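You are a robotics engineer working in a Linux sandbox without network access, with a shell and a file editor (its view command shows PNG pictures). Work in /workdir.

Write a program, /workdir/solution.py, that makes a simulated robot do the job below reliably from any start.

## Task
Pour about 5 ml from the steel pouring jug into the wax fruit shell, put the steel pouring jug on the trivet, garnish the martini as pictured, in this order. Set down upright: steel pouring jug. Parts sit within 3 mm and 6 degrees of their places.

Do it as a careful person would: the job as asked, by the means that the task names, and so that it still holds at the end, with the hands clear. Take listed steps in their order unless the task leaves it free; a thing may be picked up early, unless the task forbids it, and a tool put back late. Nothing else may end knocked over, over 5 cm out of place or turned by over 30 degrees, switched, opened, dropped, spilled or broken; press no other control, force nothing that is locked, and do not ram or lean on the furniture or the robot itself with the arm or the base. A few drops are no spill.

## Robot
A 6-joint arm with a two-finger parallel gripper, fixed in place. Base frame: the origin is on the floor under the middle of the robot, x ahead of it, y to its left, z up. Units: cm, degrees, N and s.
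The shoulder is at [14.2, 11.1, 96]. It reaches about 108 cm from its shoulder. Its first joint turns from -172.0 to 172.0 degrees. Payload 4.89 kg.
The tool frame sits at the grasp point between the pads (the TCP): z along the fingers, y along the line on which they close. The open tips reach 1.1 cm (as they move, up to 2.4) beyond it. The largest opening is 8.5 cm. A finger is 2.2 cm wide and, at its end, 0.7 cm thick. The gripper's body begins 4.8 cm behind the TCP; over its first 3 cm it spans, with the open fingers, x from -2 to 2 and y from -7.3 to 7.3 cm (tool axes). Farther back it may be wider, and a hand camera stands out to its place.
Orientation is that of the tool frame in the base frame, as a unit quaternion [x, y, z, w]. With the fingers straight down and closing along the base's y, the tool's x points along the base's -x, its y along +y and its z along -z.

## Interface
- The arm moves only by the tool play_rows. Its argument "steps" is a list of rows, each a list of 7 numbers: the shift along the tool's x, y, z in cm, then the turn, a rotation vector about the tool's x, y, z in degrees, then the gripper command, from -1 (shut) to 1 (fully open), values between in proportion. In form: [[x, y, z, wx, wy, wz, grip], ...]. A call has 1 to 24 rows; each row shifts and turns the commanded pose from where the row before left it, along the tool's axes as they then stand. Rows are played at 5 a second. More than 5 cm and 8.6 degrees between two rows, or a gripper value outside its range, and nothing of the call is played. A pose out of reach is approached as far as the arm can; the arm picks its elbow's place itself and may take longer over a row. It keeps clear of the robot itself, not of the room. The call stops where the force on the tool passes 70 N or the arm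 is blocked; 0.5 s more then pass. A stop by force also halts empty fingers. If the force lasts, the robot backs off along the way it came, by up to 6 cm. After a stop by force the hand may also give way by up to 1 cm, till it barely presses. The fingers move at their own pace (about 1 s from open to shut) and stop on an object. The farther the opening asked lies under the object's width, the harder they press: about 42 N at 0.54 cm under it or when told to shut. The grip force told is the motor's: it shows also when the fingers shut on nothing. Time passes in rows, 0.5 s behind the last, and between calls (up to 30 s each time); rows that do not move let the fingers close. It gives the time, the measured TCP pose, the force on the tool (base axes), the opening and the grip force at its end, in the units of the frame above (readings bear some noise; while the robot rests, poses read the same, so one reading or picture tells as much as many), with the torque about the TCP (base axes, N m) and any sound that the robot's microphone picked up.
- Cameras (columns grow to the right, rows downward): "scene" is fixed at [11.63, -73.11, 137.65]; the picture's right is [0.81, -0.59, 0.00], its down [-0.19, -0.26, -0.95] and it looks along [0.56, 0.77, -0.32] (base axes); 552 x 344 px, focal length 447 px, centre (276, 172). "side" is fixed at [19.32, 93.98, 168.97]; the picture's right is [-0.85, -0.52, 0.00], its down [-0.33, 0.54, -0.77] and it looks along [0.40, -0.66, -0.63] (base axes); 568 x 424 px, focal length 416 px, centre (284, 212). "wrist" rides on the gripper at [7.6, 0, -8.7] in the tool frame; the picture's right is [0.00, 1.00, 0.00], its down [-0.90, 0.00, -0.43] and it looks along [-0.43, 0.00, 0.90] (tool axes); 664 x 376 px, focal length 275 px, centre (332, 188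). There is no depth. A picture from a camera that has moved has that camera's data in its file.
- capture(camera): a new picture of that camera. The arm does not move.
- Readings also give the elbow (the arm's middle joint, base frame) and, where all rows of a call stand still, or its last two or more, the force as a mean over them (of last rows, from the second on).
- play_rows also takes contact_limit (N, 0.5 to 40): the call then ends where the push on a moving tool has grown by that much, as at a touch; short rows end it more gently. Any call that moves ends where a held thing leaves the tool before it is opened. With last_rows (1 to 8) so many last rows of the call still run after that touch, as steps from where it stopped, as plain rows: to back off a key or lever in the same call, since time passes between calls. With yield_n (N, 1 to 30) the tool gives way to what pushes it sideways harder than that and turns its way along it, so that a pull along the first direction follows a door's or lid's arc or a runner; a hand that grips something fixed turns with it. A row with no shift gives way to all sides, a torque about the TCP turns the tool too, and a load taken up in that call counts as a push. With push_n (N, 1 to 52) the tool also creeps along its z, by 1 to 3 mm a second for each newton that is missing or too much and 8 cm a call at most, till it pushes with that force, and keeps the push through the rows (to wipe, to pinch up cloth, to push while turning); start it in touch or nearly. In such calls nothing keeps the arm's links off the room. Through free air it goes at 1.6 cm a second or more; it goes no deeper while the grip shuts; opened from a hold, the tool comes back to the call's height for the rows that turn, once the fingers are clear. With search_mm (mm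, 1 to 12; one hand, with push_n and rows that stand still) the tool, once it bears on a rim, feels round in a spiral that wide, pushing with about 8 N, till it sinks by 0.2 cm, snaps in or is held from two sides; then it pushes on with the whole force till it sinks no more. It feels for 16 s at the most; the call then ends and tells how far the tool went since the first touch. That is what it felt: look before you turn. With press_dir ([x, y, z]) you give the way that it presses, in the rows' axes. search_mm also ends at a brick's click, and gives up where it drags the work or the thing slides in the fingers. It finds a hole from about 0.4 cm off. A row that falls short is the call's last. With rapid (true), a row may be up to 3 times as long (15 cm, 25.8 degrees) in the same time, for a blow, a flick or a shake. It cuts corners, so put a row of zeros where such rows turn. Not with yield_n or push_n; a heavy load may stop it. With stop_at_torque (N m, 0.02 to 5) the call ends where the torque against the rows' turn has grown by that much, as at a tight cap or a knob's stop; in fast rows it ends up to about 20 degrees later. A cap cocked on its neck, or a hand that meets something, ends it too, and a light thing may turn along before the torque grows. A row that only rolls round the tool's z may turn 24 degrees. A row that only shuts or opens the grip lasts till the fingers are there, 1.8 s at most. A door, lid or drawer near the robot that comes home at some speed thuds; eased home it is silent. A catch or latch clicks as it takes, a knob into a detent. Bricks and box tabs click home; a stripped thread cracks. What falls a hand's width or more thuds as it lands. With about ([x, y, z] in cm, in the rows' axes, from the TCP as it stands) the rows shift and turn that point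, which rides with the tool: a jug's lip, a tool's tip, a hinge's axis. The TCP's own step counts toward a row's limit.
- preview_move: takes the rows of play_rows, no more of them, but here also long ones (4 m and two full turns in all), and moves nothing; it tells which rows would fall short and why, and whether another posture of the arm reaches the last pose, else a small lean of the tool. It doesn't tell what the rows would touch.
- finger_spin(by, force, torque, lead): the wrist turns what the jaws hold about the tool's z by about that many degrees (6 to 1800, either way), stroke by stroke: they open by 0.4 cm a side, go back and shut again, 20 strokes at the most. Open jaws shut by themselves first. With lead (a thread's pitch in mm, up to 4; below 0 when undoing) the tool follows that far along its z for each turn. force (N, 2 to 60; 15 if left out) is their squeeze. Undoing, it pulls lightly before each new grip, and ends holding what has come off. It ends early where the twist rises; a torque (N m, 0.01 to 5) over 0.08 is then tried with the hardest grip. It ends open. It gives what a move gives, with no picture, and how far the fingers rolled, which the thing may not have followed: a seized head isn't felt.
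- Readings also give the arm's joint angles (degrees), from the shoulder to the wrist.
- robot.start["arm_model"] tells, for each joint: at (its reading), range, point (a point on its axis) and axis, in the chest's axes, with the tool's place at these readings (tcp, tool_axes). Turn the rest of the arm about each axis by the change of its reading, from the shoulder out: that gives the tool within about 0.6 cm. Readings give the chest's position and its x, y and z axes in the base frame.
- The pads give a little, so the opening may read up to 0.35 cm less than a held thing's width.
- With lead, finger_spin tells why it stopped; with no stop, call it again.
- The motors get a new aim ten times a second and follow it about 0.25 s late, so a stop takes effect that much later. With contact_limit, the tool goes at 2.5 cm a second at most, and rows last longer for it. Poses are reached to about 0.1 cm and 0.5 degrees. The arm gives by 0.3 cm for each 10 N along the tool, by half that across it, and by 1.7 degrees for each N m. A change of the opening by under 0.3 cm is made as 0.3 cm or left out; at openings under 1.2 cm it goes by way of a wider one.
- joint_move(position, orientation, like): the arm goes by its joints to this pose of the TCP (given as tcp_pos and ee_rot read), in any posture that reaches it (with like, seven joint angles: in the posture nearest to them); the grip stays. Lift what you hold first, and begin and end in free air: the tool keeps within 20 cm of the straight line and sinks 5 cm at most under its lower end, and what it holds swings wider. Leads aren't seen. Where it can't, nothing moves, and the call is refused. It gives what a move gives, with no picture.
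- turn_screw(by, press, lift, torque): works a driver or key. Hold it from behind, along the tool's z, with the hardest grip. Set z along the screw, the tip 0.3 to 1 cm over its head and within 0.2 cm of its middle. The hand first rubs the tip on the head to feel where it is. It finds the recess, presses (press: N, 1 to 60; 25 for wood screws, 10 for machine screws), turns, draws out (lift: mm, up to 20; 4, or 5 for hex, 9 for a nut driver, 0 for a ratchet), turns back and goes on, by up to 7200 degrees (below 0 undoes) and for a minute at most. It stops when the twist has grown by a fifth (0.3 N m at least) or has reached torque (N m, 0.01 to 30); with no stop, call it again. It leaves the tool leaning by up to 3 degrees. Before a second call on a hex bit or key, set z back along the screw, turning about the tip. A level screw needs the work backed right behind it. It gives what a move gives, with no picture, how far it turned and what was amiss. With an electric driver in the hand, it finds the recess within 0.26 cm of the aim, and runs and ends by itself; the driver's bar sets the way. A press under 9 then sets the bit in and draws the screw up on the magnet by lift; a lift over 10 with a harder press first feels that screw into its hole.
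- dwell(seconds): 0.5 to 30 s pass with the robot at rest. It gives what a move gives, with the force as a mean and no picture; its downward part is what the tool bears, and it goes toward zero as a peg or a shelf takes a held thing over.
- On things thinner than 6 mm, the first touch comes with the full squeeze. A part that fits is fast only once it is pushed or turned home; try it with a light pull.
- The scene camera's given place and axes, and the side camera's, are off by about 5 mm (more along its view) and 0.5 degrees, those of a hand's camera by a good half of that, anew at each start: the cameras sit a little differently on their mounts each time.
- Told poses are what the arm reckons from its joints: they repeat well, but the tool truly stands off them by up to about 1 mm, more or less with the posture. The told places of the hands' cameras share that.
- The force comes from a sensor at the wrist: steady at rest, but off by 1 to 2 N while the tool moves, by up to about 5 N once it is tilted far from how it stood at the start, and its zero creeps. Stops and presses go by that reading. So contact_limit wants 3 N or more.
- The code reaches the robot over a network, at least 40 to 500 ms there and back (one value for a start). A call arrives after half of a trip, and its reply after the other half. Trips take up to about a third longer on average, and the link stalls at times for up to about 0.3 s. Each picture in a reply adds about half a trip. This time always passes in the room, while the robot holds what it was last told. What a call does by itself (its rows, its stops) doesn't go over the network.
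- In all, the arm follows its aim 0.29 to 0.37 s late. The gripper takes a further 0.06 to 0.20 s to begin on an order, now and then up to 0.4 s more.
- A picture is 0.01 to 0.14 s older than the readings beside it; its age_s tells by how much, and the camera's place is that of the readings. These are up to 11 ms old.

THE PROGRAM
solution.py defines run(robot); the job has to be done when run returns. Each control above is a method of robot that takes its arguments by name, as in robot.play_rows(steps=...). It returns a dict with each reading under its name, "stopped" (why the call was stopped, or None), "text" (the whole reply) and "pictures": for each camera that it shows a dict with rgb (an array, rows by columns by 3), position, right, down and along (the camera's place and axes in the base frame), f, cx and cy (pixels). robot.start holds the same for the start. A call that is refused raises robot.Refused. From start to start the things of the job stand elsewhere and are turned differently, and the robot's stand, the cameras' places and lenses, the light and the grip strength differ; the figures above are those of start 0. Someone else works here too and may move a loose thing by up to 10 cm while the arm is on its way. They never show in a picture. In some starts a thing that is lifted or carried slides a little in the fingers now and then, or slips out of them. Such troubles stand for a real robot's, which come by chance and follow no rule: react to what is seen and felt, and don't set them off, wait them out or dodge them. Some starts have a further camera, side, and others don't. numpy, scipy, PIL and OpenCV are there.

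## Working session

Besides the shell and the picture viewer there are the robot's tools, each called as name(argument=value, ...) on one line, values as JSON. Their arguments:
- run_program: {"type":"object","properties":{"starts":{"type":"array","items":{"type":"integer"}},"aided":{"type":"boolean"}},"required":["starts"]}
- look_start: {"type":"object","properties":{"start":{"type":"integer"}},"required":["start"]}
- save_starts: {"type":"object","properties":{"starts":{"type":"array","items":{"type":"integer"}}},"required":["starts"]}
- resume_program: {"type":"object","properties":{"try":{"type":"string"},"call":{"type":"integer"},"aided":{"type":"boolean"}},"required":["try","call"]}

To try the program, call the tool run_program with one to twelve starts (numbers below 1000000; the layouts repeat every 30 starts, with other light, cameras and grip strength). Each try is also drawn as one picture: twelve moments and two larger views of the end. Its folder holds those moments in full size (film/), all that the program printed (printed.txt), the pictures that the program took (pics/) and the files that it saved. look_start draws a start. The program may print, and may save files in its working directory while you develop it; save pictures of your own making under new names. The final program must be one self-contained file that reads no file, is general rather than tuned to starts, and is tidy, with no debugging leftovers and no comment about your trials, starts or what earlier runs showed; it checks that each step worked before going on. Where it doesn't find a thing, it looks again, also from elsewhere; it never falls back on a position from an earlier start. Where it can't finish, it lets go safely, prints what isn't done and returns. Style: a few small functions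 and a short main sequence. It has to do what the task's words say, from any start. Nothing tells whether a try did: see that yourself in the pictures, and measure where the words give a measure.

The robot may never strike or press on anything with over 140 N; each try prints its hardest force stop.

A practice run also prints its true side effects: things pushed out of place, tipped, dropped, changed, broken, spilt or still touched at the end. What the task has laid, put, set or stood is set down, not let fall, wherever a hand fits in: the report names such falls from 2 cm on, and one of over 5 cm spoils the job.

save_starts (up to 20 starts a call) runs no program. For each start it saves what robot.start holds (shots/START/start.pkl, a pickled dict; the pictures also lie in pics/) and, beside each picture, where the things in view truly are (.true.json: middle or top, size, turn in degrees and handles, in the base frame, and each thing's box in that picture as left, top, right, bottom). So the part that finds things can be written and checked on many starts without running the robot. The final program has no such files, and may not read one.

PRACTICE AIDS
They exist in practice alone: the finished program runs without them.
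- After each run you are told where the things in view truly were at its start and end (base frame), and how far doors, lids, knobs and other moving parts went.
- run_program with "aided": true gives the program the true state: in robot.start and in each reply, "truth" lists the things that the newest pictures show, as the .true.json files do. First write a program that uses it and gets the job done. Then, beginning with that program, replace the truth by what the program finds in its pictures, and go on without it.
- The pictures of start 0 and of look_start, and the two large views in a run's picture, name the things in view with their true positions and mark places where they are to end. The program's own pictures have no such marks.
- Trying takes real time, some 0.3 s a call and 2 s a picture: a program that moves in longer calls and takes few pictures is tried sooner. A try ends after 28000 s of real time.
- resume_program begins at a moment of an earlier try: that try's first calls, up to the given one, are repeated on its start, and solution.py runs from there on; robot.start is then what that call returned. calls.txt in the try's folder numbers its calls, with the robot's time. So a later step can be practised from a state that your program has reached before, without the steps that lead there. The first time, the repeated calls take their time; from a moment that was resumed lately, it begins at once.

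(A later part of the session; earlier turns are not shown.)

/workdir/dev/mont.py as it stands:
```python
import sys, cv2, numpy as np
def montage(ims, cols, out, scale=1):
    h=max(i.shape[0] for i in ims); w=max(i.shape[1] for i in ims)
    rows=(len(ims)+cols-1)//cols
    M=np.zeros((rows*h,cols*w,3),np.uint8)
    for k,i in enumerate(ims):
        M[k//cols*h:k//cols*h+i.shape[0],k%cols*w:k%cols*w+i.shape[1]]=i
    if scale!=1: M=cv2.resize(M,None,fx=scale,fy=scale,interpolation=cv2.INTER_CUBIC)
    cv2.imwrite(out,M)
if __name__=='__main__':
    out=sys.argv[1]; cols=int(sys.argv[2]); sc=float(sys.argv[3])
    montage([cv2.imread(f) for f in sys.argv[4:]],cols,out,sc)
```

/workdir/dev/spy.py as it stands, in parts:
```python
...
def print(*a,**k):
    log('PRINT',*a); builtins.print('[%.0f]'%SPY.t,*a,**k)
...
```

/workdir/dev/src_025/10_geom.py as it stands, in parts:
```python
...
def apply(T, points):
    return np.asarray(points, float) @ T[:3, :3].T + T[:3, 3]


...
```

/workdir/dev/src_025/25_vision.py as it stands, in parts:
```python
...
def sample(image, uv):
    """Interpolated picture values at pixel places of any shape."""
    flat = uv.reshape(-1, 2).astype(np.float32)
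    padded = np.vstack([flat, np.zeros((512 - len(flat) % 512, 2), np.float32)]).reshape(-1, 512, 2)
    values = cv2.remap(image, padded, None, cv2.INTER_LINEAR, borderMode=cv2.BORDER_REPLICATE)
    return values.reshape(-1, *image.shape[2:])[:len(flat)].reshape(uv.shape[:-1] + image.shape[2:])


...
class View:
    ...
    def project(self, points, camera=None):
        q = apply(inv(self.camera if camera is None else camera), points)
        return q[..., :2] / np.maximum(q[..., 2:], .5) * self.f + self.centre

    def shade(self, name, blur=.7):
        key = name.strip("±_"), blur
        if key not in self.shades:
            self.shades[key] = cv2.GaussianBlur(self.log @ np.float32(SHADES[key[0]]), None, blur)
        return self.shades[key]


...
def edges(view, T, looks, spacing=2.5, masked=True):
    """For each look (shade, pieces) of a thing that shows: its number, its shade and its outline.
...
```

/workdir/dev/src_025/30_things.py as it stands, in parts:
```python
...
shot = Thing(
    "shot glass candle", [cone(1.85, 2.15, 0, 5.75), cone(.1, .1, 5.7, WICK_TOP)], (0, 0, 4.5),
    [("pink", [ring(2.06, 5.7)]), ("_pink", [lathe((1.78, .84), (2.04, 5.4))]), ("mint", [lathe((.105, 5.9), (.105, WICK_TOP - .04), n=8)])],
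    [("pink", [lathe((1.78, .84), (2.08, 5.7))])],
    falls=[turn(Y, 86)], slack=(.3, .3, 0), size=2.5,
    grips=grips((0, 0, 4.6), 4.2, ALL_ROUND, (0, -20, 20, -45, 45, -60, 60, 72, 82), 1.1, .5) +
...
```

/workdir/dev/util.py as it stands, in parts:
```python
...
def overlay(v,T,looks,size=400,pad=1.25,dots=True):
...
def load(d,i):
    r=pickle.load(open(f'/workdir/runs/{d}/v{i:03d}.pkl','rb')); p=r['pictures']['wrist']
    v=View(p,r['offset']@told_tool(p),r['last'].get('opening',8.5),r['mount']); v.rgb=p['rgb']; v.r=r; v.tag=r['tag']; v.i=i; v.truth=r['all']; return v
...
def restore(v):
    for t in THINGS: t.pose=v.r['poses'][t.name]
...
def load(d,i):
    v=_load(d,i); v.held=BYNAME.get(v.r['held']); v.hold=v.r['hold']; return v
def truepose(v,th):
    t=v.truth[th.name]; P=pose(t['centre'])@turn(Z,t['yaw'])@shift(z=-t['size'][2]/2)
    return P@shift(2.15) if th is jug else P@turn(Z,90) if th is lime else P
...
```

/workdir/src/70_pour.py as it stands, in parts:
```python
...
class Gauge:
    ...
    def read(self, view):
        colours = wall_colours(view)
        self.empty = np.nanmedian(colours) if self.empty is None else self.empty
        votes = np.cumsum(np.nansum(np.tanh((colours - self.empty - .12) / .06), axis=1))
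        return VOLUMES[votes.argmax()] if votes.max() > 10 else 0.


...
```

```bash
cd /workdir; cat src/70_pour.py src/80_main.py; cat dev/spy.py dev/extra.py
```

```text
# ---------------------------------------------------------------- pouring

LEVELS = np.arange(.35, 2.05, .02)
RADII = np.interp(LEVELS, (.35, .6, .9, 1.1, 1.5, 1.8, 2.05), (.4, .8, 1.08, 1.18, 1.3, 1.36, 1.41))
VOLUMES = np.cumsum(np.pi * RADII ** 2 * .02)
ENOUGH, READY_TILT, FIRST_TILT, LAST_TILT = 4.6, 68., 78.5, 92.


def follow_lip(arm, view):
    """Correct the tipped jug's place in the hand by where the view shows its lip."""
    T, looks = view.tool @ arm.hold, [("blue", JUG_RIM[1])]
    guess = scan(looks, T, [view], lattice(1.1, .08, view.camera[:3, :2].T), 2)[1]
    stay, slid = (refine(looks, P, [view], [.15, .15, .15, 1, 1, 1], (4, 3, 2, 2)) for P in (T, guess))
    support, seen = best([(stay[0] + .04, stay[1]), slid])[0]
    slide, ray = apply(seen, LIP) - apply(T, LIP), unit(apply(T, LIP) - view.camera[:3, 3])
    log("lip", support, slide - ray * (slide @ ray), slide @ ray)
    if not arm.grips() or support < LEAST_SUPPORT * .8 or np.linalg.norm(np.cross(slide, ray)) > 1:
        raise Trouble(f"the {jug.name} has slid in the fingers")
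    arm.hold = view.hold = inv(view.tool) @ pose(slide - ray * (slide @ ray)) @ T
    return view


def wall_colours(view):
    """How yellow the shell's inner wall is, level by level, where the view shows it."""
    view = view.behind(view.tool @ view.hold, JUG_RIM[1])
    support, T = refine(shell.looks, shell.pose, [view], [.1, .1, .02, 0, 0, 0])
    if support < LEAST_SUPPORT * .7:
        raise Trouble(f"the {shell.name} is not where it was")
    wall, eye = np.array([ring(r, z) for r, z in zip(RADII, LEVELS)]), apply(inv(T), view.camera[:3, 3])
    mouth = wall + (eye - wall) * ((2.1 - wall[..., 2:]) / (eye[2] - wall[..., 2:]))
    uv = view.project(apply(T, wall))
    shown = (np.linalg.norm(mouth[..., :2], axis=-1) < 1.25) & (sample(view.free, uv) > .9)
    return np.where(shown, sample(view.shade("yellow", 1.2), uv), np.nan)


class Gauge:
    """Tells the wax in the shell (ml) by the level up to which its wall has turned yellow."""
    empty = None

    def read(self, view):
        colours = wall_colours(view)
        self.empty = np.nanmedian(colours) if self.empty is None else self.empty
        votes = np.cumsum(np.nansum(np.tanh((colours - self.empty - .12) / .06), axis=1))
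        return VOLUMES[votes.argmax()] if votes.max() > 10 else 0.


def over_shell(heading, side, tilt, above=0.):
    """The jug's pose with its lip over the shell, rolled so that the camera sees past it."""
    height = max(3.1, .8 + LIP[2] * np.cos(np.radians(tilt)) - .45 * np.sin(np.radians(tilt))) + above
    lip = shift(-.25 + (above > 0) * min(4, .7 * (height - 3.1)), side * .75, height)
    return pose(shell.pose[:3, 3]) @ turn(Z, heading) @ lip @ turn(Y, tilt) @ turn(Z, side * 18) @ pose(-LIP)


def plan_pour():
    """The grip on the jug's rim, the side it is on and the heading to pour in."""
    obstacles, reach, options = space(jug), access(jug), []
    for (_, grip, width), side in zip(jug.grips, (1, -1)):
        load = carried(inv(grip), skin(jug.solids))
        for heading in ALL_ROUND if reach(jug.pose @ grip, width) > .3 else ():
            stages = (0, 2.5), (35, 2.5), (READY_TILT, 2.5), (FIRST_TILT - 3,), (86,)
            if all(obstacles.room(over_shell(heading, side, *stage) @ grip, width, load) > .3 for stage in stages):
                options.append((-abs(wrap(heading - bearing(shell.centre() - jug.centre()))), grip, width, side, heading))
    if not options:
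        raise Trouble("no room to pour")
    return best(options)[0][1:]


def dribble(arm, tool, gauge):
    """Tip the jug in short nods, a little farther each time, till the shell holds enough."""
    def measure():
        return gauge.read(follow_lip(arm, arm.look()))
    tilt = FIRST_TILT
    poured = at_first = measure()
    while poured < ENOUGH or measure() < ENOUGH - .2:
        if tilt > LAST_TILT or not arm.play([tool(tilt - less) for less in [1.5] + [0] * 5 + [1.5] + [3] * 5]):
            raise Trouble("the pour was cut short")
        before, poured = poured, measure()
        log("nod", tilt, poured)
        tilt += np.clip(.11 - .1 * (poured - before), -.05, .08) if poured > at_first + .35 else .2 if poured else .4


def pour(arm, gauge):
    def tool(tilt, above=0.):
        return over_shell(heading, side, tilt, above) @ inv(arm.hold)

    def swing(start, end):
        return arm.play([tool(start + (end - start) * share, 2.5) for share in np.sin(np.linspace(0, np.pi / 2, 24)[1:]) ** 2])
    for thing in trivet, shell, jug:
        locate(arm, thing)
    grip, width, side, heading = plan_pour()
    pick(arm, jug, grip, width)
    fit_hold(arm, views_from(arm, [tool(0, 2.5)], PACE[jug]))
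    try:
        if not (arm.move(tool(0, 2.5), .3) and swing(0, READY_TILT)):
            raise Trouble("the pour was cut short")
        wall_colours(follow_lip(arm, arm.look()))
        arm.move(tool(FIRST_TILT - 3), .3)
        dribble(arm, tool, gauge)
    finally:
        tilt = min(READY_TILT, tilt_of(arm.aim @ arm.hold))
        arm.move(tool(tilt, 2.5), .3)
        swing(tilt, 0)


def park_jug(arm):
    if arm.held:
        fit_hold(arm, [arm.look()])
        reach, tools = access(jug, trivet), {yaw: jug.seat.pose(yaw) @ inv(arm.hold) for yaw in ALL_ROUND}
        insert(arm, jug.seat, max(tools, key=lambda yaw: min(reach(tools[yaw], arm.opening), 1.5) - effort(arm.aim, tools[yaw])))
    put_back(arm)
    assemble(arm, jug)


# ---------------------------------------------------------------- the job

def attempt(arm, step, *arguments):
    """Do a step, beginning it anew after trouble. Tells whether it was done."""
    for _ in range(3):
        try:
            step(arm, *arguments)
            return True
        except (Trouble, arm.robot.Refused) as trouble:
            print(trouble)
            put_back(arm)
    return False


def clear_away(arm):
    arm.travel(shift(45, 20, 125) @ FINGERS_DOWN)


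def run(robot):
    arm = Arm(robot)
    steps = [("finding the things", survey), ("calibrating the camera", calibrate),
             ("pouring the wax", pour, Gauge()), ("putting the jug on the trivet", park_jug),
             *((f"standing up the {thing.name}", stand_up, thing) for thing in (shot, swirl)),
             *((f"placing the {thing.name}", assemble, thing) for thing in GARNISH)]
    while steps and attempt(arm, *steps[0][1:]):
        steps.pop(0)
    attempt(arm, clear_away)
    print("Not done: " + ", ".join(step[0] for step in steps) if steps else "Done.")


import pickle,time,traceback,builtins
np.set_printoptions(precision=2,suppress=True,linewidth=250)
SPY=None
def log(*a):
    f=lambda x: '%.2f'%x if isinstance(x,(float,np.floating)) else str(np.round(np.array(x,float),2)) if isinstance(x,(list,tuple)) else str(x)
    builtins.print('%4.0f v%d c%d'%(SPY.t,SPY.n,SPY.calls),*map(f,a),file=open('log.txt','a'))
def print(*a,**k):
    log('PRINT',*a); builtins.print('[%.0f]'%SPY.t,*a,**k)
class Spy:
    def __init__(s,robot):
        s.t=0; s.r=robot; s.start=robot.start; s.Refused=robot.Refused; s.truth={}; s.last=robot.start; s.note(robot.start); s.n=0; s.calls=0; s.arm=None
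    def note(s,rep):
        s.t=rep.get('time_s',s.t+.4)
        for t in rep.get('truth',[]): s.truth[t['name']]=t
    def capture(s,camera):
        rep=s.r.capture(camera=camera); s.note(rep); s.n+=1; s.calls+=1; arm=s.arm
        tag='/'.join(f.name for f in traceback.extract_stack()[:-2] if f.name in globals() and f.name not in('run','_run','attempt','views_from'))
        extra=dict(mount=arm.mount,offset=arm.picture_offset,held=arm.held and arm.held.name,hold=arm.hold,poses={t.name:t.pose for t in THINGS})
        pickle.dump(dict(rep,t=s.t,tag=tag,last={k:v for k,v in s.last.items() if k not in('pictures','truth')},all=s.truth,**extra),open(f'v{s.n:03d}.pkl','wb'))
        return rep
    def __getattr__(s,name):
        def call(**kw):
            s.last=getattr(s.r,name)(**kw); s.note(s.last); s.calls+=1
            if s.last.get('stopped') and not 'contact_limit' in kw or 'sound' in s.last: log('STOP',s.last.get('stopped'),s.last.get('sound'),s.last.get('opening'),s.last.get('gripper_force'))
            return s.last
        return call
_Arm=Arm
class Arm(_Arm):
    def __init__(s,robot):
        global SPY
        SPY=Spy(robot); SPY.arm=s; _Arm.__init__(s,SPY)
GIVE={}
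F0=np.zeros(3)
def note(name,arm,T,way,along):
    global F0
    R=np.array([way,np.cross(Z,along),Z]); f=np.array(arm.reading['force'])
    if name=='hover': F0=f
    log('note',name,R@(arm.tool-T)[:3,3],'%.1f'%apart(arm.tool,T)[1],(R@(f-F0)).round(1),'S' if arm.reading['stopped'] else '-')


def attempt(arm, step, *arguments):
    log('STEP',step.__name__,*[a.name for a in arguments if hasattr(a,'name')])
    for _ in range(3):
        if SPY.t>LIMIT: return False
        try:
            step(arm, *arguments)
            return True
        except (Trouble, arm.robot.Refused) as trouble:
            print(trouble)
            put_back(arm)
    return step not in (survey,calibrate) and not (arguments and arguments[0] is martini)
LIMIT=1100
```

```bash
cd /workdir; cat dev/lg.py dev/sm.py dev/util.py; ls -d */ | head -30; ls -d runs/025* 2>/dev/null | head -20
```

```text
import sys,re
d=sys.argv[1]; t0,t1=(int(a) for a in sys.argv[2:4]); skip=sys.argv[4].split(',') if len(sys.argv)>4 else []
N={'steel pouring jug':'jug','wax fruit shell':'shell','martini candle':'martini','shot glass candle':'shot','wax cream swirl':'swirl','wax jasmine blossom':'blossom','name sign':'sign','wax lime slice':'lime','striped wax straw':'straw','serving board':'board'}
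pk=[]
def flush():
    global pk
    if pk: print('     pecks',' '.join(pk)); pk=[]
for l in open(f'/workdir/runs/{d}/log.txt'):
    w=l.split()
    if not t0<=int(w[0])<=t1 or w[3] in skip: continue
    for a,b in N.items(): l=l.replace(a,b)
    l=re.sub(r' stopped in row.*| row \d+:.*','',l.strip()) if w[3]=='lowered' else l.strip()
    l=re.sub(r' +',' ',l).replace('[ ','[').replace(' ]',']').replace('0.','.').replace('1.0 ','1 ') if 0 else re.sub(r'(?<![0-9])0\.(?=[0-9])','.',re.sub(r' +',' ',l).replace('[ ','[').replace(' ]',']'))
    if w[3]=='lowered' and '[0. 0.] left' not in l: pk.append(l.split('left ')[1].split()[0]); continue
    flush(); print(l[:170])
flush()
import sys,re,glob
N={'steel pouring jug':'jug','wax fruit shell':'shell','martini candle':'martini','shot glass candle':'shot','wax cream swirl':'swirl','wax jasmine blossom':'blossom','name sign':'sign','wax lime slice':'lime','striped wax straw':'straw','serving board':'board'}
for d in sorted(glob.glob(f'/workdir/runs/{sys.argv[1]}_start*'),key=lambda s:int(s.split('start')[-1])):
    if len(sys.argv)>2 and d.split('start')[-1] not in sys.argv[2:]: continue
    out=d.split('_')[-1][5:]+':'; pk=0; nod=None
    for l in open(d+'/log.txt'):
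        for a,b in N.items(): l=l.replace(a,b)
        w=l.split()
        if w[3] not in ('lowered','steered','sounded','stem','heel') and pk: out+=' p%d'%pk; pk=0
        if w[3]=='STEP': out+=(' %sml'%nod if nod else '')+(' |%s %s'%(w[0],w[-1]) if w[4]!='stand_up' else ''); nod=None
        elif w[3]=='lowered': pk+=1
        elif w[3]=='nod': nod=w[-1]
        elif w[3]=='PRINT' and w[4]!='Not': out+=' !'+' '.join(w[5:])
        elif w[3]=='STOP': out+=' STOP'
        elif w[3]=='sweep' and int(w[0])>150: out+=' sw'
    print(out,'end',w[0])
import sys,pickle,glob,time,json,os
sys.path.insert(0,'/workdir/dev')
from mont import montage
from scipy.spatial.distance import cdist
for _f in sorted(glob.glob('/workdir/src/[1-8]*.py')): exec(open(_f).read())
np.set_printoptions(precision=3,suppress=True,linewidth=200)
def loadv(d,tag=None):
    V=[]
    for f in sorted(glob.glob(f'/workdir/runs/{d}/v*.pkl')):
        r=pickle.load(open(f,'rb')); c=r['pictures']['wrist']
        if tag and r['tag']!=tag: continue
        R=np.array([c['right'],c['down'],c['along']]).T; u,_,vt=np.linalg.svd(R)
        V.append(dict(C=pose(c['position'],u@vt),rgb=c['rgb'],r=r,tag=r['tag'],truth=r.get('all')))
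    return V
def prj(C,P):
    q=apply(inv(C),P); return q[...,:2]/q[...,2:]*275+[331.5,187.5]
def ortho(v,T,xr,yr,k,D=np.eye(4)):
    x,y=np.meshgrid(np.arange(*xr,1/k),np.arange(yr[1],yr[0],-1/k))
    u=prj(v['C']@D,apply(T,np.dstack([x,y,0*x]))).astype(np.float32)
    return cv2.remap(v['rgb'][...,::-1].copy(),u[...,0],u[...,1],cv2.INTER_CUBIC)
def grid(im,xr,yr,k,s=1):
    im=im.copy()
    for x in np.arange(np.ceil(xr[0]),xr[1],s):
        for y in np.arange(np.ceil(yr[0]),yr[1],s):
            cv2.circle(im,(int(round((x-xr[0])*k)),int(round((yr[1]-y)*k))),2 if x%5==0 and y%5==0 else 1,(0,0,255) if x==0 or y==0 else (0,255,0),-1)
    return im
def views_of(d,tag=None,mount=None):
    out=[]
    for v in loadv(d,tag):
        r=v['r']; L=r.get('last') or dict(tcp_pos=(v['C']@inv(MOUNT))[:3,3],opening=8.5); w=View(r['pictures']['wrist'],pose(L['tcp_pos'],told_tool(r['pictures']['wrist'])[:3,:3]),L['opening'],MOUNT if mount is None else mount); w.rgb=v['rgb']; w.truth=v['truth'] or {t['name']:t for t in r.get('truth',[])}; w.tag=v['tag']; out.append(w)
    return out
def vortho(v,T,xr,yr,k):
    x,y=np.meshgrid(np.arange(*xr,1/k),np.arange(yr[1],yr[0],-1/k))
    u=v.project(apply(T,np.dstack([x,y,0*x]))).astype(np.float32)
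    return cv2.remap(v.rgb[...,::-1].copy(),u[...,0],u[...,1],cv2.INTER_CUBIC)
def overlay(v,T,looks,size=400,pad=1.25,dots=True):
    P=np.vstack([p for _,ps in looks for p in ps]); u=v.project(apply(T,P)); c=(u.max(0)+u.min(0))/2; k=size/max((u.max(0)-u.min(0)).max()*pad,40)
    M=np.array([[-k,0,size/2+k*c[0]],[0,-k,size/2+k*c[1]]])
    im=cv2.warpAffine(v.rgb[...,::-1].copy(),M,(size,size),flags=cv2.INTER_CUBIC)
    im=(255*(im/255)**.8).astype(np.uint8)
    if dots:
      for _,sh,p,n,uv in edges(v,T,looks):
        o,cl=edge_offsets(v,sh,n,uv,2)
        for a,b,g in zip(uv,o,cl):
            cv2.circle(im,tuple((16*(M[:,:2]@a+M[:,2])).round().astype(int)),20,(0,255,0) if g>.4 and abs(b)<1 else (0,0,255),-1,cv2.LINE_AA,4)
    return im
def report(looks,T,V):
    for sh,ps in looks:
        A=[];b=[];w=[]
        for v in V:
            for _,s,p,n,uv in edges(v,T,[(sh,ps)]):
                o,cl=edge_offsets(v,s,n,uv,2.5); J=np.einsum('nk,nkj->nj',n,motion(lambda D:v.project(apply(T@D,p)))[...,:3])
                z=apply(inv(v.camera),apply(T,p))[:,2]
                A.append(np.c_[J,275/z]);b.append(o);w.append(cl)
        if not A: continue
        A,b,w=map(np.concatenate,(A,b,w)); x=np.zeros(4)
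        for s in (2,1,.7,.5,.5):
            W=w/(1+((b-A@x)/s)**2)**2; x=np.linalg.solve(A.T*W@A+np.eye(4),A.T@(W*b))
        print('   ',sh,'at',ps[0].mean(0).round(2),'shift',x[:3],'grow %.3f'%x[3],'support %.2f'%np.mean(w*(abs(b-A@x)<1)),'rms %.2f'%np.sqrt(np.sum(W*(b-A@x)**2)/W.sum()))
def rounded(a,b,r,z,c=(0,0)):
    p=ring(r,z,n=24); return p+np.sign(p*[1,1,0]+[1e-6,1e-6,0])*[a-r,b-r,0]+[*c,0]
def fitmodel(make,par,sets,slack,reaches=(6,5,4,3,3,2,2,2),pr=.3,fixed=()):
    """make(**par)->looks; sets: list of [T,views]; optimises par and poses (pieces keep vertex identity)"""
    names=[k for k in par if k not in fixed]; par=dict(par); p0=dict(par); T0=[s[0] for s in sets]
    for reach in reaches:
        L=make(**par); Ld=[make(**{**par,k:par[k]+.01}) for k in names]
        A=[];b=[];w=[]; n=len(names)+6*len(sets)
        for si,(T,V) in enumerate(sets):
            for v in V:
                for li,(sh,ps) in enumerate(L):
                    E=[e for e in edges(v,T,L) if e[0]==li]
                    if not E: continue
                    p,nr,uv=E[0][2:]
                    allp=np.vstack(ps); D=cdist(p,allp); idx=np.argsort(D,1)[:,:2]; wd=1/(np.take_along_axis(D,idx,1)+1e-6); wd/=wd.sum(1,keepdims=True)
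                    J=np.zeros((len(p),n))
                    for j,l2 in enumerate(Ld):
                        dp=((np.vstack(l2[li][1])-allp)[idx]*wd[...,None]).sum(1)
                        J[:,j]=np.sum(nr*(v.project(apply(T,p+dp))-uv),1)*100
                    J[:,len(names)+6*si:len(names)+6*si+6]=np.einsum('nk,nkj->nj',nr,motion(lambda D:v.project(apply(T@D,p))))
                    o,cl=edge_offsets(v,sh,nr,uv,reach); A.append(J);b.append(o);w.append(cl)
        A,b,w=map(np.concatenate,(A,b,w)); sl=[slack]*len(sets) if np.ndim(slack)==1 else slack
        prior=1/np.maximum(np.r_[[pr]*len(names),np.ravel(sl)],1e-4)**2
        sofar=np.r_[[par[k]-p0[k] for k in names],np.ravel([step_of(inv(a)@s[0]) for a,s in zip(T0,sets)])]; x=np.zeros(n)
        for s in reach*np.array([.8,.6,.4,.3,.3]):
            W=w/(1+((b-A@x)/s)**2)**2; x=np.linalg.solve(A.T*W@A+np.diag(prior),A.T@(W*b)-prior*sofar)
        for j,k in enumerate(names): par[k]+=x[j]
        for si,s in enumerate(sets): s[0]=s[0]@nudge(x[len(names)+6*si:][:6])
    print({k:round(float(v),3) for k,v in par.items()},'support %.2f'%np.mean(w*(abs(b-A@x)<1)))
    for a,s in zip(T0,sets): print('   ',step_of(inv(a)@s[0]))
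    return par
def BOARD_(bx=-6,by=1,br=3.9,sx=6,sy=3,sr=1.93,hx=.9,hy=-4.1,hr=.25,lx=7.6,ly=-4.2,ll=2.63,lw=.21):
    return [('±brown',[rounded(12,7,1.5,1.8)]),('dark',[ring(br,1.8,(bx,by))]),('dark',[ring(sr,1.8,(sx,sy))]),('dark',[ring(hr,1.8,(hx,hy))]),('dark',[block((lx-ll,lx+ll),(ly-lw,ly+lw),[1.8])])]


def load(d,i):
    r=pickle.load(open(f'/workdir/runs/{d}/v{i:03d}.pkl','rb')); p=r['pictures']['wrist']
    v=View(p,r['offset']@told_tool(p),r['last'].get('opening',8.5),r['mount']); v.rgb=p['rgb']; v.r=r; v.tag=r['tag']; v.i=i; v.truth=r['all']; return v
def loadall(d,pre=''):
    out=[]
    for f in sorted(glob.glob(f'/workdir/runs/{d}/v*.pkl')):
        r=pickle.load(open(f,'rb'))
        if 'wrist' in r['pictures'] and r['tag'].startswith(pre): out.append(load(d,int(f[-7:-4])))
    return out
log=lambda *a:None
BYNAME={t.name:t for t in THINGS}
def restore(v):
    for t in THINGS: t.pose=v.r['poses'][t.name]
_load=load
def load(d,i):
    v=_load(d,i); v.held=BYNAME.get(v.r['held']); v.hold=v.r['hold']; return v
def truepose(v,th):
    t=v.truth[th.name]; P=pose(t['centre'])@turn(Z,t['yaw'])@shift(z=-t['size'][2]/2)
    return P@shift(2.15) if th is jug else P@turn(Z,90) if th is lime else P
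def draw(v,items,k=1,crop=None):
    im=cv2.resize((255*(v.rgb[...,::-1]/255)**.8).astype(np.uint8),None,fx=k,fy=k,interpolation=cv2.INTER_CUBIC)
    for T,looks,col in items:
        for _,sh,p,n,uv in edges(v,T,looks,4):
            for a in uv: cv2.circle(im,tuple((16*((a+.5)*k-.5)).round().astype(int)),14,col,-1,cv2.LINE_AA,4)
    if crop is not None: im=im[int(crop[1]*k):int(crop[3]*k),int(crop[0]*k):int(crop[2]*k)].copy()
    cv2.putText(im,str(v.i),(5,18),0,.6,(0,0,255),2); return im
dev/
pics/
runs/
shots/
src/
start0/
runs/025_start30
runs/025_start31
runs/025_start32
runs/025_start33
runs/025_start35
runs/025_start37
runs/025_start38
runs/025_start39
runs/025_start40
runs/025_start43
runs/025_start44
runs/025_start45
```

```bash
cd /workdir; python dev/sm.py 025; python dev/lg.py 025_start32 300 1200 note,steered,heel,hold,lifted | head -90
```

```text
30: |0 survey |93 calibrate |128 pour 5.08ml |299 park_jug p1 |329 martini p1 |410 shot p1 |475 swirl p1 |524 blossom p1 |597 sign p1 |660 straw p1 |720 lime p1 |780 shell p1 |831 clear_away ! end 836
31: |0 survey |82 calibrate |113 pour 4.63ml |251 park_jug p1 |276 martini p1 |355 shot sw sw p1 |444 swirl p1 |485 blossom p1 |534 sign p1 |589 straw p1 |636 lime p1 |680 shell p1 |733 clear_away ! end 734
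32: |0 survey |84 calibrate |116 pour 4.97ml |255 park_jug p1 |280 martini p1 |358 shot p1 p1 sw sw sw sw sw sw sw sw sw sw sw !shot was not found sw sw sw sw sw sw sw sw sw sw sw !shot was not found sw |815 swirl STOP !arm was held up on its way p1 |885 blossom p1 |940 sign p1 |995 straw p1 |1041 lime p1 |1092 shell p1 |1132 clear_away ! end 1132
33: |0 survey |84 calibrate |110 pour 4.86ml |235 park_jug p1 |259 martini p1 |329 shot p1 |389 swirl p1 |436 blossom p1 |491 sign p1 |544 straw p1 |591 lime p1 |635 shell p1 |684 clear_away ! end 687
35: |0 survey |89 calibrate |122 pour !jug has slid in the fingers 4.97ml |444 park_jug p1 |471 martini p1 p1 |566 shot p1 |633 swirl p1 |690 blossom STOP !arm was held up on its way sw p1 |823 sign p1 p1 |905 straw p1 |958 lime p1 |1010 shell p1 |1068 clear_away ! end 1071
37: |0 survey |164 calibrate |199 pour 5.31ml |354 park_jug p1 p1 |435 martini p1 p1 |572 shot p1 |631 swirl p1 |683 blossom p1 |758 sign p1 |822 straw p1 |874 lime STOP !arm was held up on its way sw sw sw p1 |1002 shell p1 |1057 clear_away ! end 1060
38: |0 survey |127 calibrate |161 pour 4.86ml |337 park_jug p1 p1 |424 martini p1 |510 shot sw p1 |600 swirl p1 |660 blossom p1 p1 p1 |796 sign p1 |868 straw p1 |932 lime p1 |988 shell p1 |1052 clear_away ! end 1056
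39: |0 survey |102 calibrate |139 pour 4.74ml |297 park_jug p1 |331 martini p1 p1 p1 |581 shot p1 |659 swirl p1 |727 blossom p1 p1 p1 |861 sign p1 |950 straw p1 |1018 lime p1 |1090 shell p1 |1162 clear_away ! end 1162
40: |0 survey sw |186 calibrate |219 pour 5.20ml |360 park_jug p1 |388 martini p1 |462 shot sw p1 sw |561 swirl sw p1 |638 blossom p1 p1 p1 p1 p1 p1 p1 p1 p1 p1 p1 p1 p1 p1 !blossom does not go in p1 p1 p1 p1 p1 p1 p1 p1 p1 p1 p1 p1 |1183 sign |1183 clear_away end 1183
43: |0 survey |113 calibrate |145 pour 5.08ml |314 park_jug p1 p1 |383 martini p1 p1 |485 shot sw p1 sw p1 |632 swirl p1 sw sw sw sw sw sw sw sw sw sw sw !swirl was not found |849 blossom p1 p1 p1 p1 p1 p1 |994 sign STOP !sign did not come up p1 |1074 straw p1 |1124 lime |1124 clear_away end 1124
44: |0 survey sw sw |215 calibrate |246 pour !pour was cut short !pour was cut short !jug has slid in the fingers 2.03ml |1093 park_jug p1 |1142 clear_away end 1142
45: |0 survey |86 calibrate |116 pour 4.97ml |256 park_jug p1 p1 |324 martini p1 p1 |448 shot p1 |500 swirl sw p1 |571 blossom !fingers missed the blossom p1 |646 sign p1 |704 straw p1 |753 lime STOP !arm was held up on its way sw sw STOP !arm was held up on its way sw sw sw sw sw sw sw sw sw sw sw !lime was not found |962 shell p1 |1012 clear_away ! end 1016
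300 v78 c169 refit martini .42 [-.11 -.02 -0. 0. -0. -0.] 3
304 v78 c171 gripped martini [-.07 -.04 -.03 -.03 .04 .02] .76 43.40 [1.1 -.1 1.]
328 v82 c183 refit board .55 [-.15 .05 -0. 0. -0. 0.] 3
333 v83 c186 sounded martini .18 .00 [0. 0. 0.]
347 v83 c193 lowered martini [0. 0.] left .02 [-.02 .03] [-.9 0. -3.3]
358 v86 c201 inspect martini .63 [.05 .12 -.02] .00
358 v86 c201 refit board .49 [.21 -.11 -0. 0. 0. -.19] 3
358 v86 c201 seated martini [-0. .02 0.] .00 -1.81
358 v86 c201 STEP assemble shot
363 v89 c207 inspect shot .43 [-.09 -.05 0.] .23
363 v89 c207 plan shot .19 [-0. 0. -5.7 0. 0. 135.] [4.2 90.]
369 v91 c212 refit shot .44 [.16 -.01 -0. .01 -.01 -0.] 2
373 v91 c214 gripped shot [.02 .05 -.01 .01 -.06 .23] 4.24 36.90 [.1 .2 .6]
388 v95 c224 refit board .54 [-.09 .02 -0. 0. 0. .3] 3
393 v96 c227 sounded shot .03 .00 [0. 0. 0.]
407 v96 c234 lowered shot [0. 0.] left .52 [.01 -.03] [1.8 -2.9 1.4]
417 v99 c242 refit board .51 [-0. .02 -0. 0. -0. .16] 3
422 v100 c245 sounded shot .05 .00 [0. 0. 0.]
438 v100 c252 lowered shot [0. 0.] left .01 [.07 .03] [.8 -.5 1.2]
447 v103 c260 inspect shot .29 [.02 .17 -.01] .13
452 v106 c266 sweep shot [.36 65.4 11.7 95.6] [.35 65.4 11.71 95.6]
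460 v109 c272 inspect shot .26 [.15 .05 0.] .18
465 v112 c278 inspect shot .21 [.16 .01 0.] .22
471 v115 c284 sweep shot [.41 65.49 11.56 95.6] [.4 65.49 11.56 95.6]
479 v118 c290 inspect shot .21 [.08 .15 -0.] .21
484 v121 c296 inspect shot .25 [.06 .16 -0.] .04
490 v124 c302 sweep shot [.33 67.1 12.1 95.38] [.31 64.28 11.62 94.68]
496 v127 c308 inspect shot .22 [2.86 .71 -4.08] .23
502 v130 c314 sweep shot [.4 65.65 11.77 95.6] [.36 65.65 11.76 95.6]
510 v133 c320 inspect shot .24 [-.11 -.04 0.] .15
514 v136 c326 inspect shot .23 [-.06 -.11 0.] .21
522 v139 c332 sweep shot [.51 65.47 11.66 95.6] [.47 65.47 11.67 95.6]
531 v142 c338 inspect shot .23 [.07 .06 -0.] .15
536 v145 c344 inspect shot .31 [-.03 .04 0.] .26
541 v148 c350 sweep shot [.38 65.55 11.73 95.6] [.37 65.55 11.73 95.6]
549 v151 c356 inspect shot .30 [-.04 .01 0.] .10
553 v154 c362 inspect shot .21 [0. -.01 -0.] .12
560 v157 c368 sweep shot [.19 54.77 40.47 93.35] [.17 74.15 39.95 92.71]
572 v160 c374 sweep shot [.37 63. .24 94.5] [.15 81.97 -26.46 93.93]
580 v163 c380 inspect shot .14 [-.56 .42 0.] .07
588 v166 c386 sweep shot [.12 61.44 58.77 94.04] [.04 60.74 53.61 95.9]
600 v169 c392 sweep shot [.22 81.29 -39.67 92.99] [.15 80.91 -30.09 92.21]
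614 v172 c399 sweep shot [.25 76.98 93.27 94.07] [.25 76.35 93.2 94.36]
614 v172 c399 PRINT the shot was not found
624 v175 c405 inspect shot .28 [-.03 .16 -.01] .25
629 v178 c411 sweep shot [.33 65.44 11.68 95.6] [.32 65.41 11.71 95.6]
640 v181 c417 inspect shot .24 [.16 .02 0.] .23
645 v184 c423 sweep shot [.42 65.55 11.52 95.6] [.42 65.55 11.52 95.6]
654 v187 c429 inspect shot .22 [-.02 .21 -0.] .09
659 v190 c435 inspect shot .27 [-.09 .21 -0.] .11
664 v193 c441 sweep shot [.33 63.25 .9 92.62] [.3 64.51 11.72 95.06]
674 v196 c447 sweep shot [.34 65.53 11.77 95.6] [.34 65.53 11.77 95.6]
684 v199 c453 inspect shot .24 [-0. -.01 0.] .24
690 v202 c459 inspect shot .22 [.05 -.06 0.] .18
699 v205 c465 sweep shot [.46 65.49 11.66 95.6] [.43 65.49 11.66 95.6]
708 v208 c471 inspect shot .28 [.04 .07 -0.] .11
712 v211 c477 inspect shot .28 [.01 .11 0.] .12
717 v214 c483 sweep shot [.37 65.45 11.76 95.6] [.37 65.45 11.77 95.6]
726 v217 c489 inspect shot .22 [.11 -.06 -0.] .12
733 v220 c495 inspect shot .24 [.08 -.06 -0.] .09
739 v223 c501 sweep shot [.16 59.94 28.56 91.98] [.11 75.34 39.85 92.36]
751 v226 c507 sweep shot [.29 63.2 .05 94.5] [.14 81.13 -1.4 91.57]
760 v229 c513 sweep shot [.13 59.87 58.99 93.48] [.05 61.05 53.95 95.9]
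773 v232 c519 sweep shot [.26 80.63 -39.42 93.24] [.21 81.42 -33.22 92.77]
787 v235 c526 sweep shot [.27 76.39 93.31 94.24] [.23 75.24 92.03 93.96]
787 v235 c526 PRINT the shot was not found
797 v238 c532 inspect shot .22 [.08 .16 -.01] .19
802 v241 c538 sweep shot [.37 65.41 11.7 95.6] [.36 65.4 11.7 95.6]
810 v244 c544 inspect shot .28 [.09 .07 0.] .21
815 v247 c550 inspect shot .35 [.03 .01 0.] .25
815 v247 c550 refit board .44 [.09 -.03 0. 0. -0. -.38] 3
815 v247 c550 seated shot [-.08 -.08 -0.] .25 -7.41
815 v247 c550 STEP assemble swirl
823 v250 c556 inspect swirl .36 [-.01 -.08 0.] .00
823 v250 c556 plan swirl .57 [-0. -0. -2.55 -0. 0. -60.] [3.3 0.]
832 v252 c561 refit swirl .69 [-.03 -.02 0. 0. -0. .51] 2
836 v252 c563 gripped swirl [-.02 .02 -.06 .01 -.16 -.02] 3.16 28.40 [-.4 .5 .9]
838 v253 c566 STOP stopped in row 4: the held thing left the tool; the commanded pose is now the measured one None 2.68 .00
838 v253 c566 PRINT the arm was held up on its way
846 v256 c574 inspect swirl .58 [-0. .01 0.] .00
846 v256 c574 plan swirl .22 [-0. -0. -2.55 -0. 0. -60.] [3.3 0.]
851 v258 c579 refit swirl .75 [.03 0. 0. 0. -0. -.3] 2
854 v258 c581 gripped swirl [-.02 -.04 .02 .03 -.32 -.1] 3.16 27.00 [-.3 .4 1.]
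867 v262 c591 refit shot .34 [.09 -.09 -0. -.01 .04 0.] 3
878 v262 c595 lowered swirl [0. 0.] left .12 [-.04 .05] [0. .2 .9]
885 v265 c603 inspect swirl .49 [-.04 .09 -.12] .00
885 v265 c603 refit shot .37 [-.07 .04 0. -.03 -.04 -0.] 3
885 v265 c603 seated swirl [-0. .1 0.] .29 .25
885 v265 c603 STEP assemble blossom
893 v268 c609 inspect blossom .57 [-0. -.12 -0.] 1.04Exception ignored on flushing sys.stdout:
BrokenPipeError: [Errno 32] Broken pipe
```

```bash
cd /workdir; cat > dev/t1.py <<'E'
from util import *
d='025_start32'
ims=[]
for i in (87,88,89,101,102,103,110,111,112):
    v=load(d,i); restore(v); T=truepose(v,shot)
    ims.append(overlay(v,T,shot.looks,330,1.8))
montage(ims,3,'dev/m.png')
E
cd dev; python -c "print(open('mont.py').read())"; cd ..; python dev/t1.py
```

```text
import sys, cv2, numpy as np
def montage(ims, cols, out, scale=1):
    h=max(i.shape[0] for i in ims); w=max(i.shape[1] for i in ims)
    rows=(len(ims)+cols-1)//cols
    M=np.zeros((rows*h,cols*w,3),np.uint8)
    for k,i in enumerate(ims):
        M[k//cols*h:k//cols*h+i.shape[0],k%cols*w:k%cols*w+i.shape[1]]=i
    if scale!=1: M=cv2.resize(M,None,fx=scale,fy=scale,interpolation=cv2.INTER_CUBIC)
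    cv2.imwrite(out,M)
if __name__=='__main__':
    out=sys.argv[1]; cols=int(sys.argv[2]); sc=float(sys.argv[3])
    montage([cv2.imread(f) for f in sys.argv[4:]],cols,out,sc)
```

View /workdir/dev/m.png

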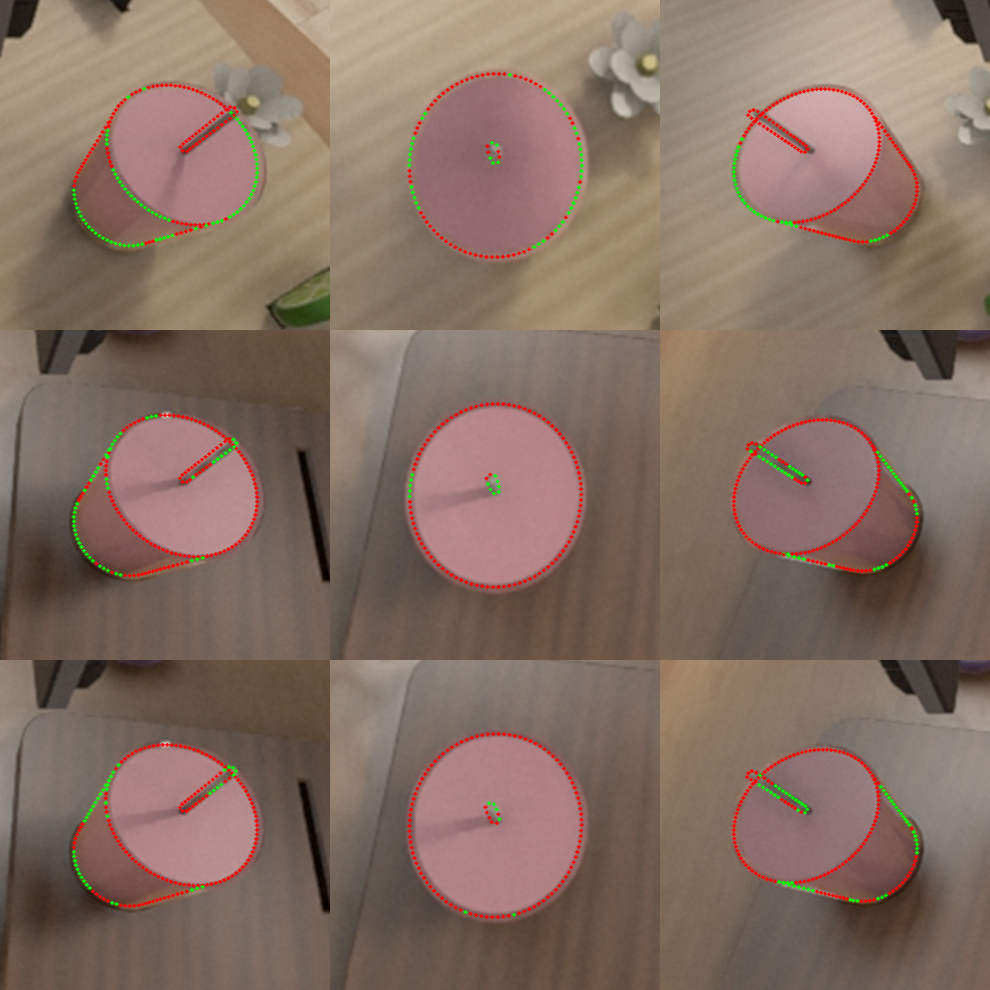

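```bash
cd /workdir; cat > dev/t1.py <<'E'
from util import *
d='025_start32'
ims=[]
for i in (88,102,103):
    v=load(d,i); restore(v); T=truepose(v,shot)
    c=v.project(apply(T,(0,0,4))).astype(int)
    for sh in 'pink','red','light':
        s=v.shade(sh)[c[1]-55:c[1]+55,c[0]-55:c[0]+55]
        ims.append(cv2.cvtColor(cv2.resize(((s-np.median(s))*400+100).clip(0,255).astype(np.uint8),None,fx=3,fy=3,interpolation=cv2.INTER_NEAREST),cv2.COLOR_GRAY2BGR))
    for k,sh,p,n,uv in edges(v,T,shot.looks):
        st=np.arange(-6,7,1.); pr=sample(v.shade(sh),uv[:,None]+st[:,None]*n[:,None]).mean(0)
        print(i,k,sh,(pr-pr[-1]).round(2))
    for sh in 'red','light':
      for k,_,p,n,uv in edges(v,T,shot.looks[:1]):
        st=np.arange(-6,7,1.); pr=sample(v.shade(sh),uv[:,None]+st[:,None]*n[:,None]).mean(0)
        print(i,k,sh,(pr-pr[-1]).round(2))
montage(ims,3,'dev/m.png')
E
python dev/t1.py
```

```text
88 0 pink [0.74 0.74 0.71 0.66 0.58 0.48 0.39 0.3  0.2  0.12 0.05 0.01 0.  ]
88 2 mint [ 0.14  0.2   0.25  0.29  0.29  0.25  0.17  0.1   0.05  0.01  0.   -0.    0.  ]
88 0 red [0.18 0.18 0.17 0.16 0.15 0.13 0.11 0.08 0.06 0.03 0.02 0.   0.  ]
88 0 light [ 0.03  0.03  0.03  0.03  0.03  0.04  0.06  0.07  0.06  0.03  0.   -0.01  0.  ]
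102 0 pink [0.55 0.55 0.54 0.52 0.5  0.49 0.45 0.37 0.26 0.16 0.07 0.02 0.  ]
102 2 mint [ 0.13  0.2   0.27  0.32  0.31  0.25  0.16  0.08  0.03  0.01  0.   -0.    0.  ]
102 0 red [0.15 0.15 0.15 0.14 0.14 0.15 0.15 0.12 0.09 0.05 0.03 0.01 0.  ]
102 0 light [ 0.55  0.55  0.55  0.53  0.45  0.32  0.23  0.21  0.15  0.06  0.01 -0.    0.  ]
103 0 pink [0.33 0.32 0.31 0.28 0.26 0.25 0.26 0.24 0.18 0.1  0.04 0.01 0.  ]
103 1 _pink [ 0.4   0.38  0.35  0.31  0.27  0.21  0.14  0.07  0.01 -0.   -0.    0.    0.  ]
103 2 mint [ 0.05  0.09  0.14  0.17  0.18  0.15  0.1   0.06  0.03  0.01  0.   -0.    0.  ]
103 0 red [0.06 0.06 0.06 0.05 0.05 0.06 0.08 0.08 0.07 0.04 0.02 0.01 0.  ]
103 0 light [ 0.14  0.14  0.14  0.13  0.11  0.07  0.03 -0.01 -0.01 -0.01  0.    0.    0.  ]
```

View /workdir/dev/m.png

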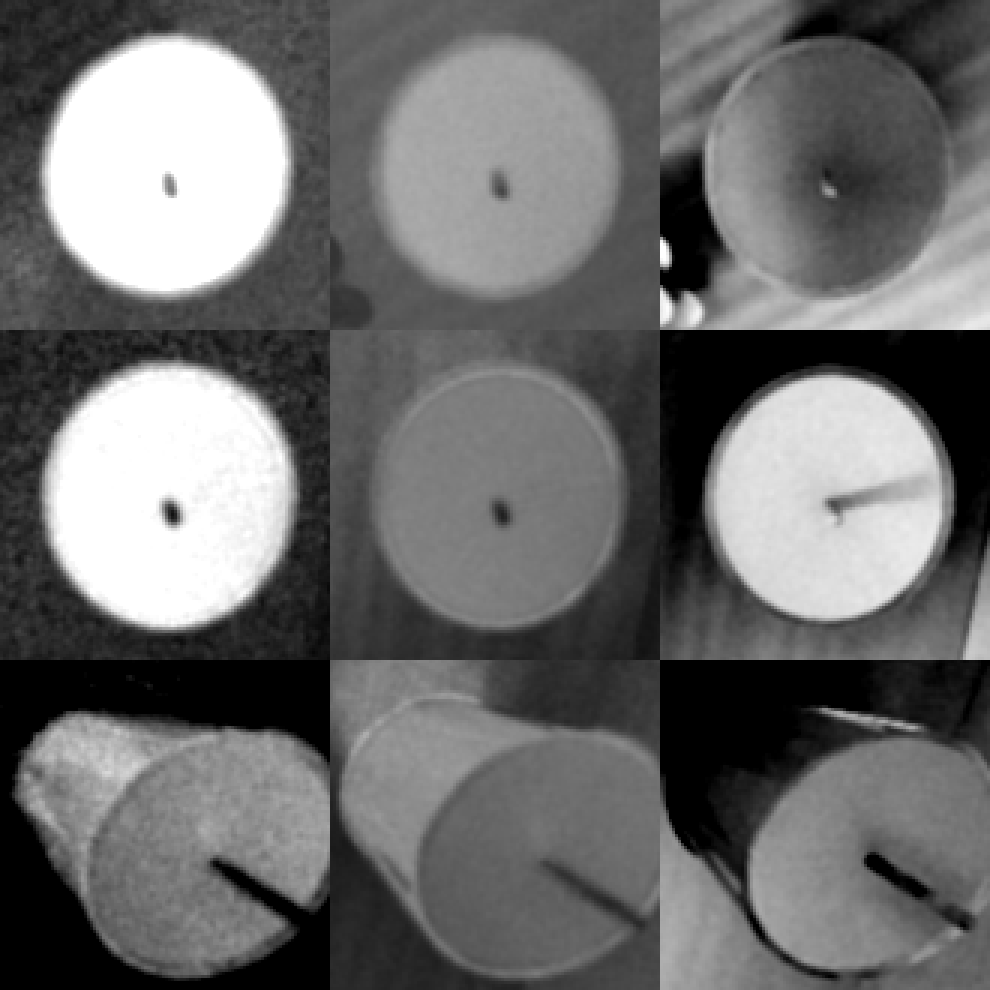

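```bash
cd /workdir; python dev/lg.py 025_start43 480 720 note,steered,heel,hold,lifted | cut -c1-130; echo ...; python dev/lg.py 025_start43 845 1080 note,steered,heel,hold,lifted | cut -c1-130
```

```text
485 v111 c270 inspect martini .57 [-.65 -.31 -.11] .00
485 v111 c270 refit board .43 [-.09 -.11 -0. -0. 0. -.1] 3
485 v111 c270 seated martini [-.02 -.04 0.] .00 3.34
485 v111 c270 STEP assemble shot
492 v114 c276 inspect shot .16 [3.04 5.73 1.93] 80.66
498 v117 c282 sweep shot [.75 57.64 59.9 93.61] [.29 58.49 59.99 93.76]
507 v120 c288 inspect shot .59 [-.01 .01 -.08] 87.39
507 v120 c288 plan shot 3.34 [1.06 0. -3.65 105.8 0. -145.62] [4.05 15.]
516 v122 c293 refit shot .65 [-.08 .04 .03 .9 -.29 -0.] 2
520 v122 c295 gripped shot [.04 .05 .03 -.13 .04 .14] 4.08 18.10 [.9 .5 0.]
552 v124 c307 lowered shot [0. 0.] left .22 [.02 .01] [-1. -4.6 1.4]
562 v127 c315 inspect shot .31 [.25 .09 -.22] .30
568 v130 c321 sweep shot [.48 54.81 -19.39 94.5] [.48 54.82 -19.36 94.5]
576 v133 c327 inspect shot .38 [.06 .04 -0.] .38
576 v133 c327 plan shot .28 [-0. -0. -5.7 -0. -0. -180.] [4.2 135.]
586 v136 c334 refit shot .41 [-.03 -.04 -0. .02 .05 0.] 3
590 v136 c336 gripped shot [.03 -0. .04 -.13 -.01 -.34] 4.20 18.10 [0. -.9 0.]
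601 v140 c345 refit board .54 [.02 -.01 0. 0. -0. .24] 3
607 v141 c348 sounded shot .02 .00 [0. 0. 0.]
623 v141 c355 lowered shot [0. 0.] left .02 [.01 -.02] [2.7 -1.3 1.2]
632 v144 c363 inspect shot .33 [-.07 -.07 -.02] .17
632 v144 c363 refit board .42 [.16 -0. 0. 0. -0. -.33] 3
632 v144 c363 seated shot [-.11 .04 -0.] .17 -1.00
632 v144 c363 STEP assemble swirl
638 v147 c369 inspect swirl .53 [-.18 .35 -.95] 1.17
638 v147 c369 plan swirl .55 [-0. 0. -2.55 0. 0. 0.] [3.3 105.]
649 v150 c376 refit swirl .77 [-.07 .01 -0. -0. -0. .06] 3
652 v150 c378 gripped swirl [.03 -.04 0. .04 -.02 .05] 3.20 18.70 [-.2 -.1 .1]
664 v154 c386 refit shot .38 [.01 -.02 -0. 0. .03 0.] 3
674 v154 c390 lowered swirl [0. 0.] left .34 [.02 .02] [0. -.1 .8]
682 v157 c398 inspect swirl .33 [-.03 .06 -.34] .00
688 v160 c404 sweep swirl [.35 58.4 13.63 93.15] [.18 55.48 23.17 91.28]
698 v163 c410 inspect swirl .14 [-.04 -.59 -2.36] .00
705 v166 c416 sweep swirl [.36 53.72 22.4 92.22] [.35 52.43 37.6 92.8]
715 v169 c422 inspect swirl .23 [.51 -.12 -.56] 36.94
...
849 v202 c489 inspect swirl .43 [0. -.09 -.34] .00
849 v202 c489 refit shot .37 [-.12 .06 0. -.02 .01 -0.] 3
849 v202 c489 seated swirl [.12 -.13 -0.] .21 1.38
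849 v202 c489 STEP assemble blossom
856 v205 c495 inspect blossom .52 [.11 -.37 .17] 1.94
856 v205 c495 plan blossom .92 [-.19 .72 -4.73 27.41 -21.03 102.29] [3.5 180.]
868 v208 c502 refit blossom .68 [.05 .07 -0. -1.08 -1.11 -1.17] 3
871 v208 c504 gripped blossom [.04 -.01 .02 .03 -.02 -.36] 3.48 18.00 [-.4 -1.2 .2]
884 v211 c512 refit board .68 [-.13 .06 0. 0. 0. .35] 2
889 v212 c515 stem .56 [.1 -.03 -0. -2.42 -7.6 .07]
889 v212 c515 sounded blossom .03 .27 [.08 .01 .01]
896 v212 c519 lowered blossom [0. 0.] left 1.20 [.01 -.03] [-1. -1.7 .7]
901 v214 c524 refit board .69 [-.03 -.08 0. 0. 0. .11] 2
907 v215 c527 stem .60 [-.02 0. .01 -.48 -.67 .01]
907 v215 c527 sounded blossom -.02 .27 [.07 0. .01]
913 v215 c531 lowered blossom [0. 0.] left 1.21 [.02 0.] [-.4 -2.6 1.2]
918 v217 c536 refit board .70 [-.03 -.06 0. 0. 0. .01] 2
923 v218 c539 stem .56 [-.02 -.01 .04 -.86 -.19 0.]
923 v218 c539 sounded blossom -.00 .27 [.02 .01 0.]
     pecks 1.22
934 v220 c548 refit board .74 [-.04 -.07 0. 0. 0. -.07] 2
939 v221 c551 stem .67 [-.03 -.01 .08 -1.62 -.28 -0.]
939 v221 c551 sounded blossom .03 .27 [.08 -.02 .01]
     pecks 1.05
950 v223 c560 refit board .71 [-.04 -.03 0. 0. 0. .09] 2
955 v224 c563 stem .67 [-.01 0. 0. -.16 -.19 -0.]
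955 v224 c563 sounded blossom .07 .27 [.05 0. .01]
     pecks .91
966 v226 c572 refit board .70 [-.01 -.05 -0. 0. 0. -.05] 2
972 v227 c575 stem .67 [-0. -0. .01 -.2 -.08 0.]
972 v227 c575 sounded blossom -.01 .27 [.03 .02 0.]
     pecks -.00
994 v230 c588 inspect blossom .64 [.11 .28 -0.] 3.18
994 v230 c588 refit board .58 [.06 -.08 -0. 0. 0. -0.] 3
994 v230 c588 seated blossom [-.1 .06 -0.] 3.18 .38
994 v230 c588 STEP assemble sign
1003 v233 c594 inspect sign .77 [.04 -.18 0.] 1.72
1003 v233 c594 plan sign 2.00 [.44 0. -4.42 23.49 0. -178.46] [.3 180.]
1008 v235 c599 refit sign .78 [.05 -.01 -0. .06 .13 -.17] 2
1012 v235 c601 gripped sign [.04 -.03 .06 .08 -.01 -.39] .32 18.80 [-2. -.7 .8]
1014 v235 c602 STOP stopped in row 5: the held thing left the tool; the commanded pose is now the measured one None .00 19.50
1014 v235 c602 PRINT the sign did not come up
1021 v238 c610 inspect sign .66 [.22 .37 -0.] 1.74
1021 v238 c610 plan sign 1.99 [.44 0. -4.42 23.49 0. -178.46] [.3 180.]
1029 v241 c617 refit sign .82 [.02 -0. -0. .05 .16 -.08] 3
1033 v241 c619 gripped sign [-.04 -0. 0. -.08 .19 -.08] .32 18.70 [-1.8 -2. .4]
1045 v244 c627 refit board .36 [.05 .05 0. 0. -0. -.2] 2
1049 v245 c630 sounded sign .63 .55 [-.08 -.03 0.]
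1066 v245 c637 lowered sign [0. 0.] left -.02 [-.01 .05] [-.6 .1 1.2]
1074 v248 c645 inspect sign .79 [.03 .01 .02] .54
1074 v248 c645 refit board .43 [-0. .01 -0. 0. 0. -.08] 3
1074 v248 c645 seated sign [-.07 .04 -0.] .54 .46
1074 v248 c645 STEP assemble straw
```

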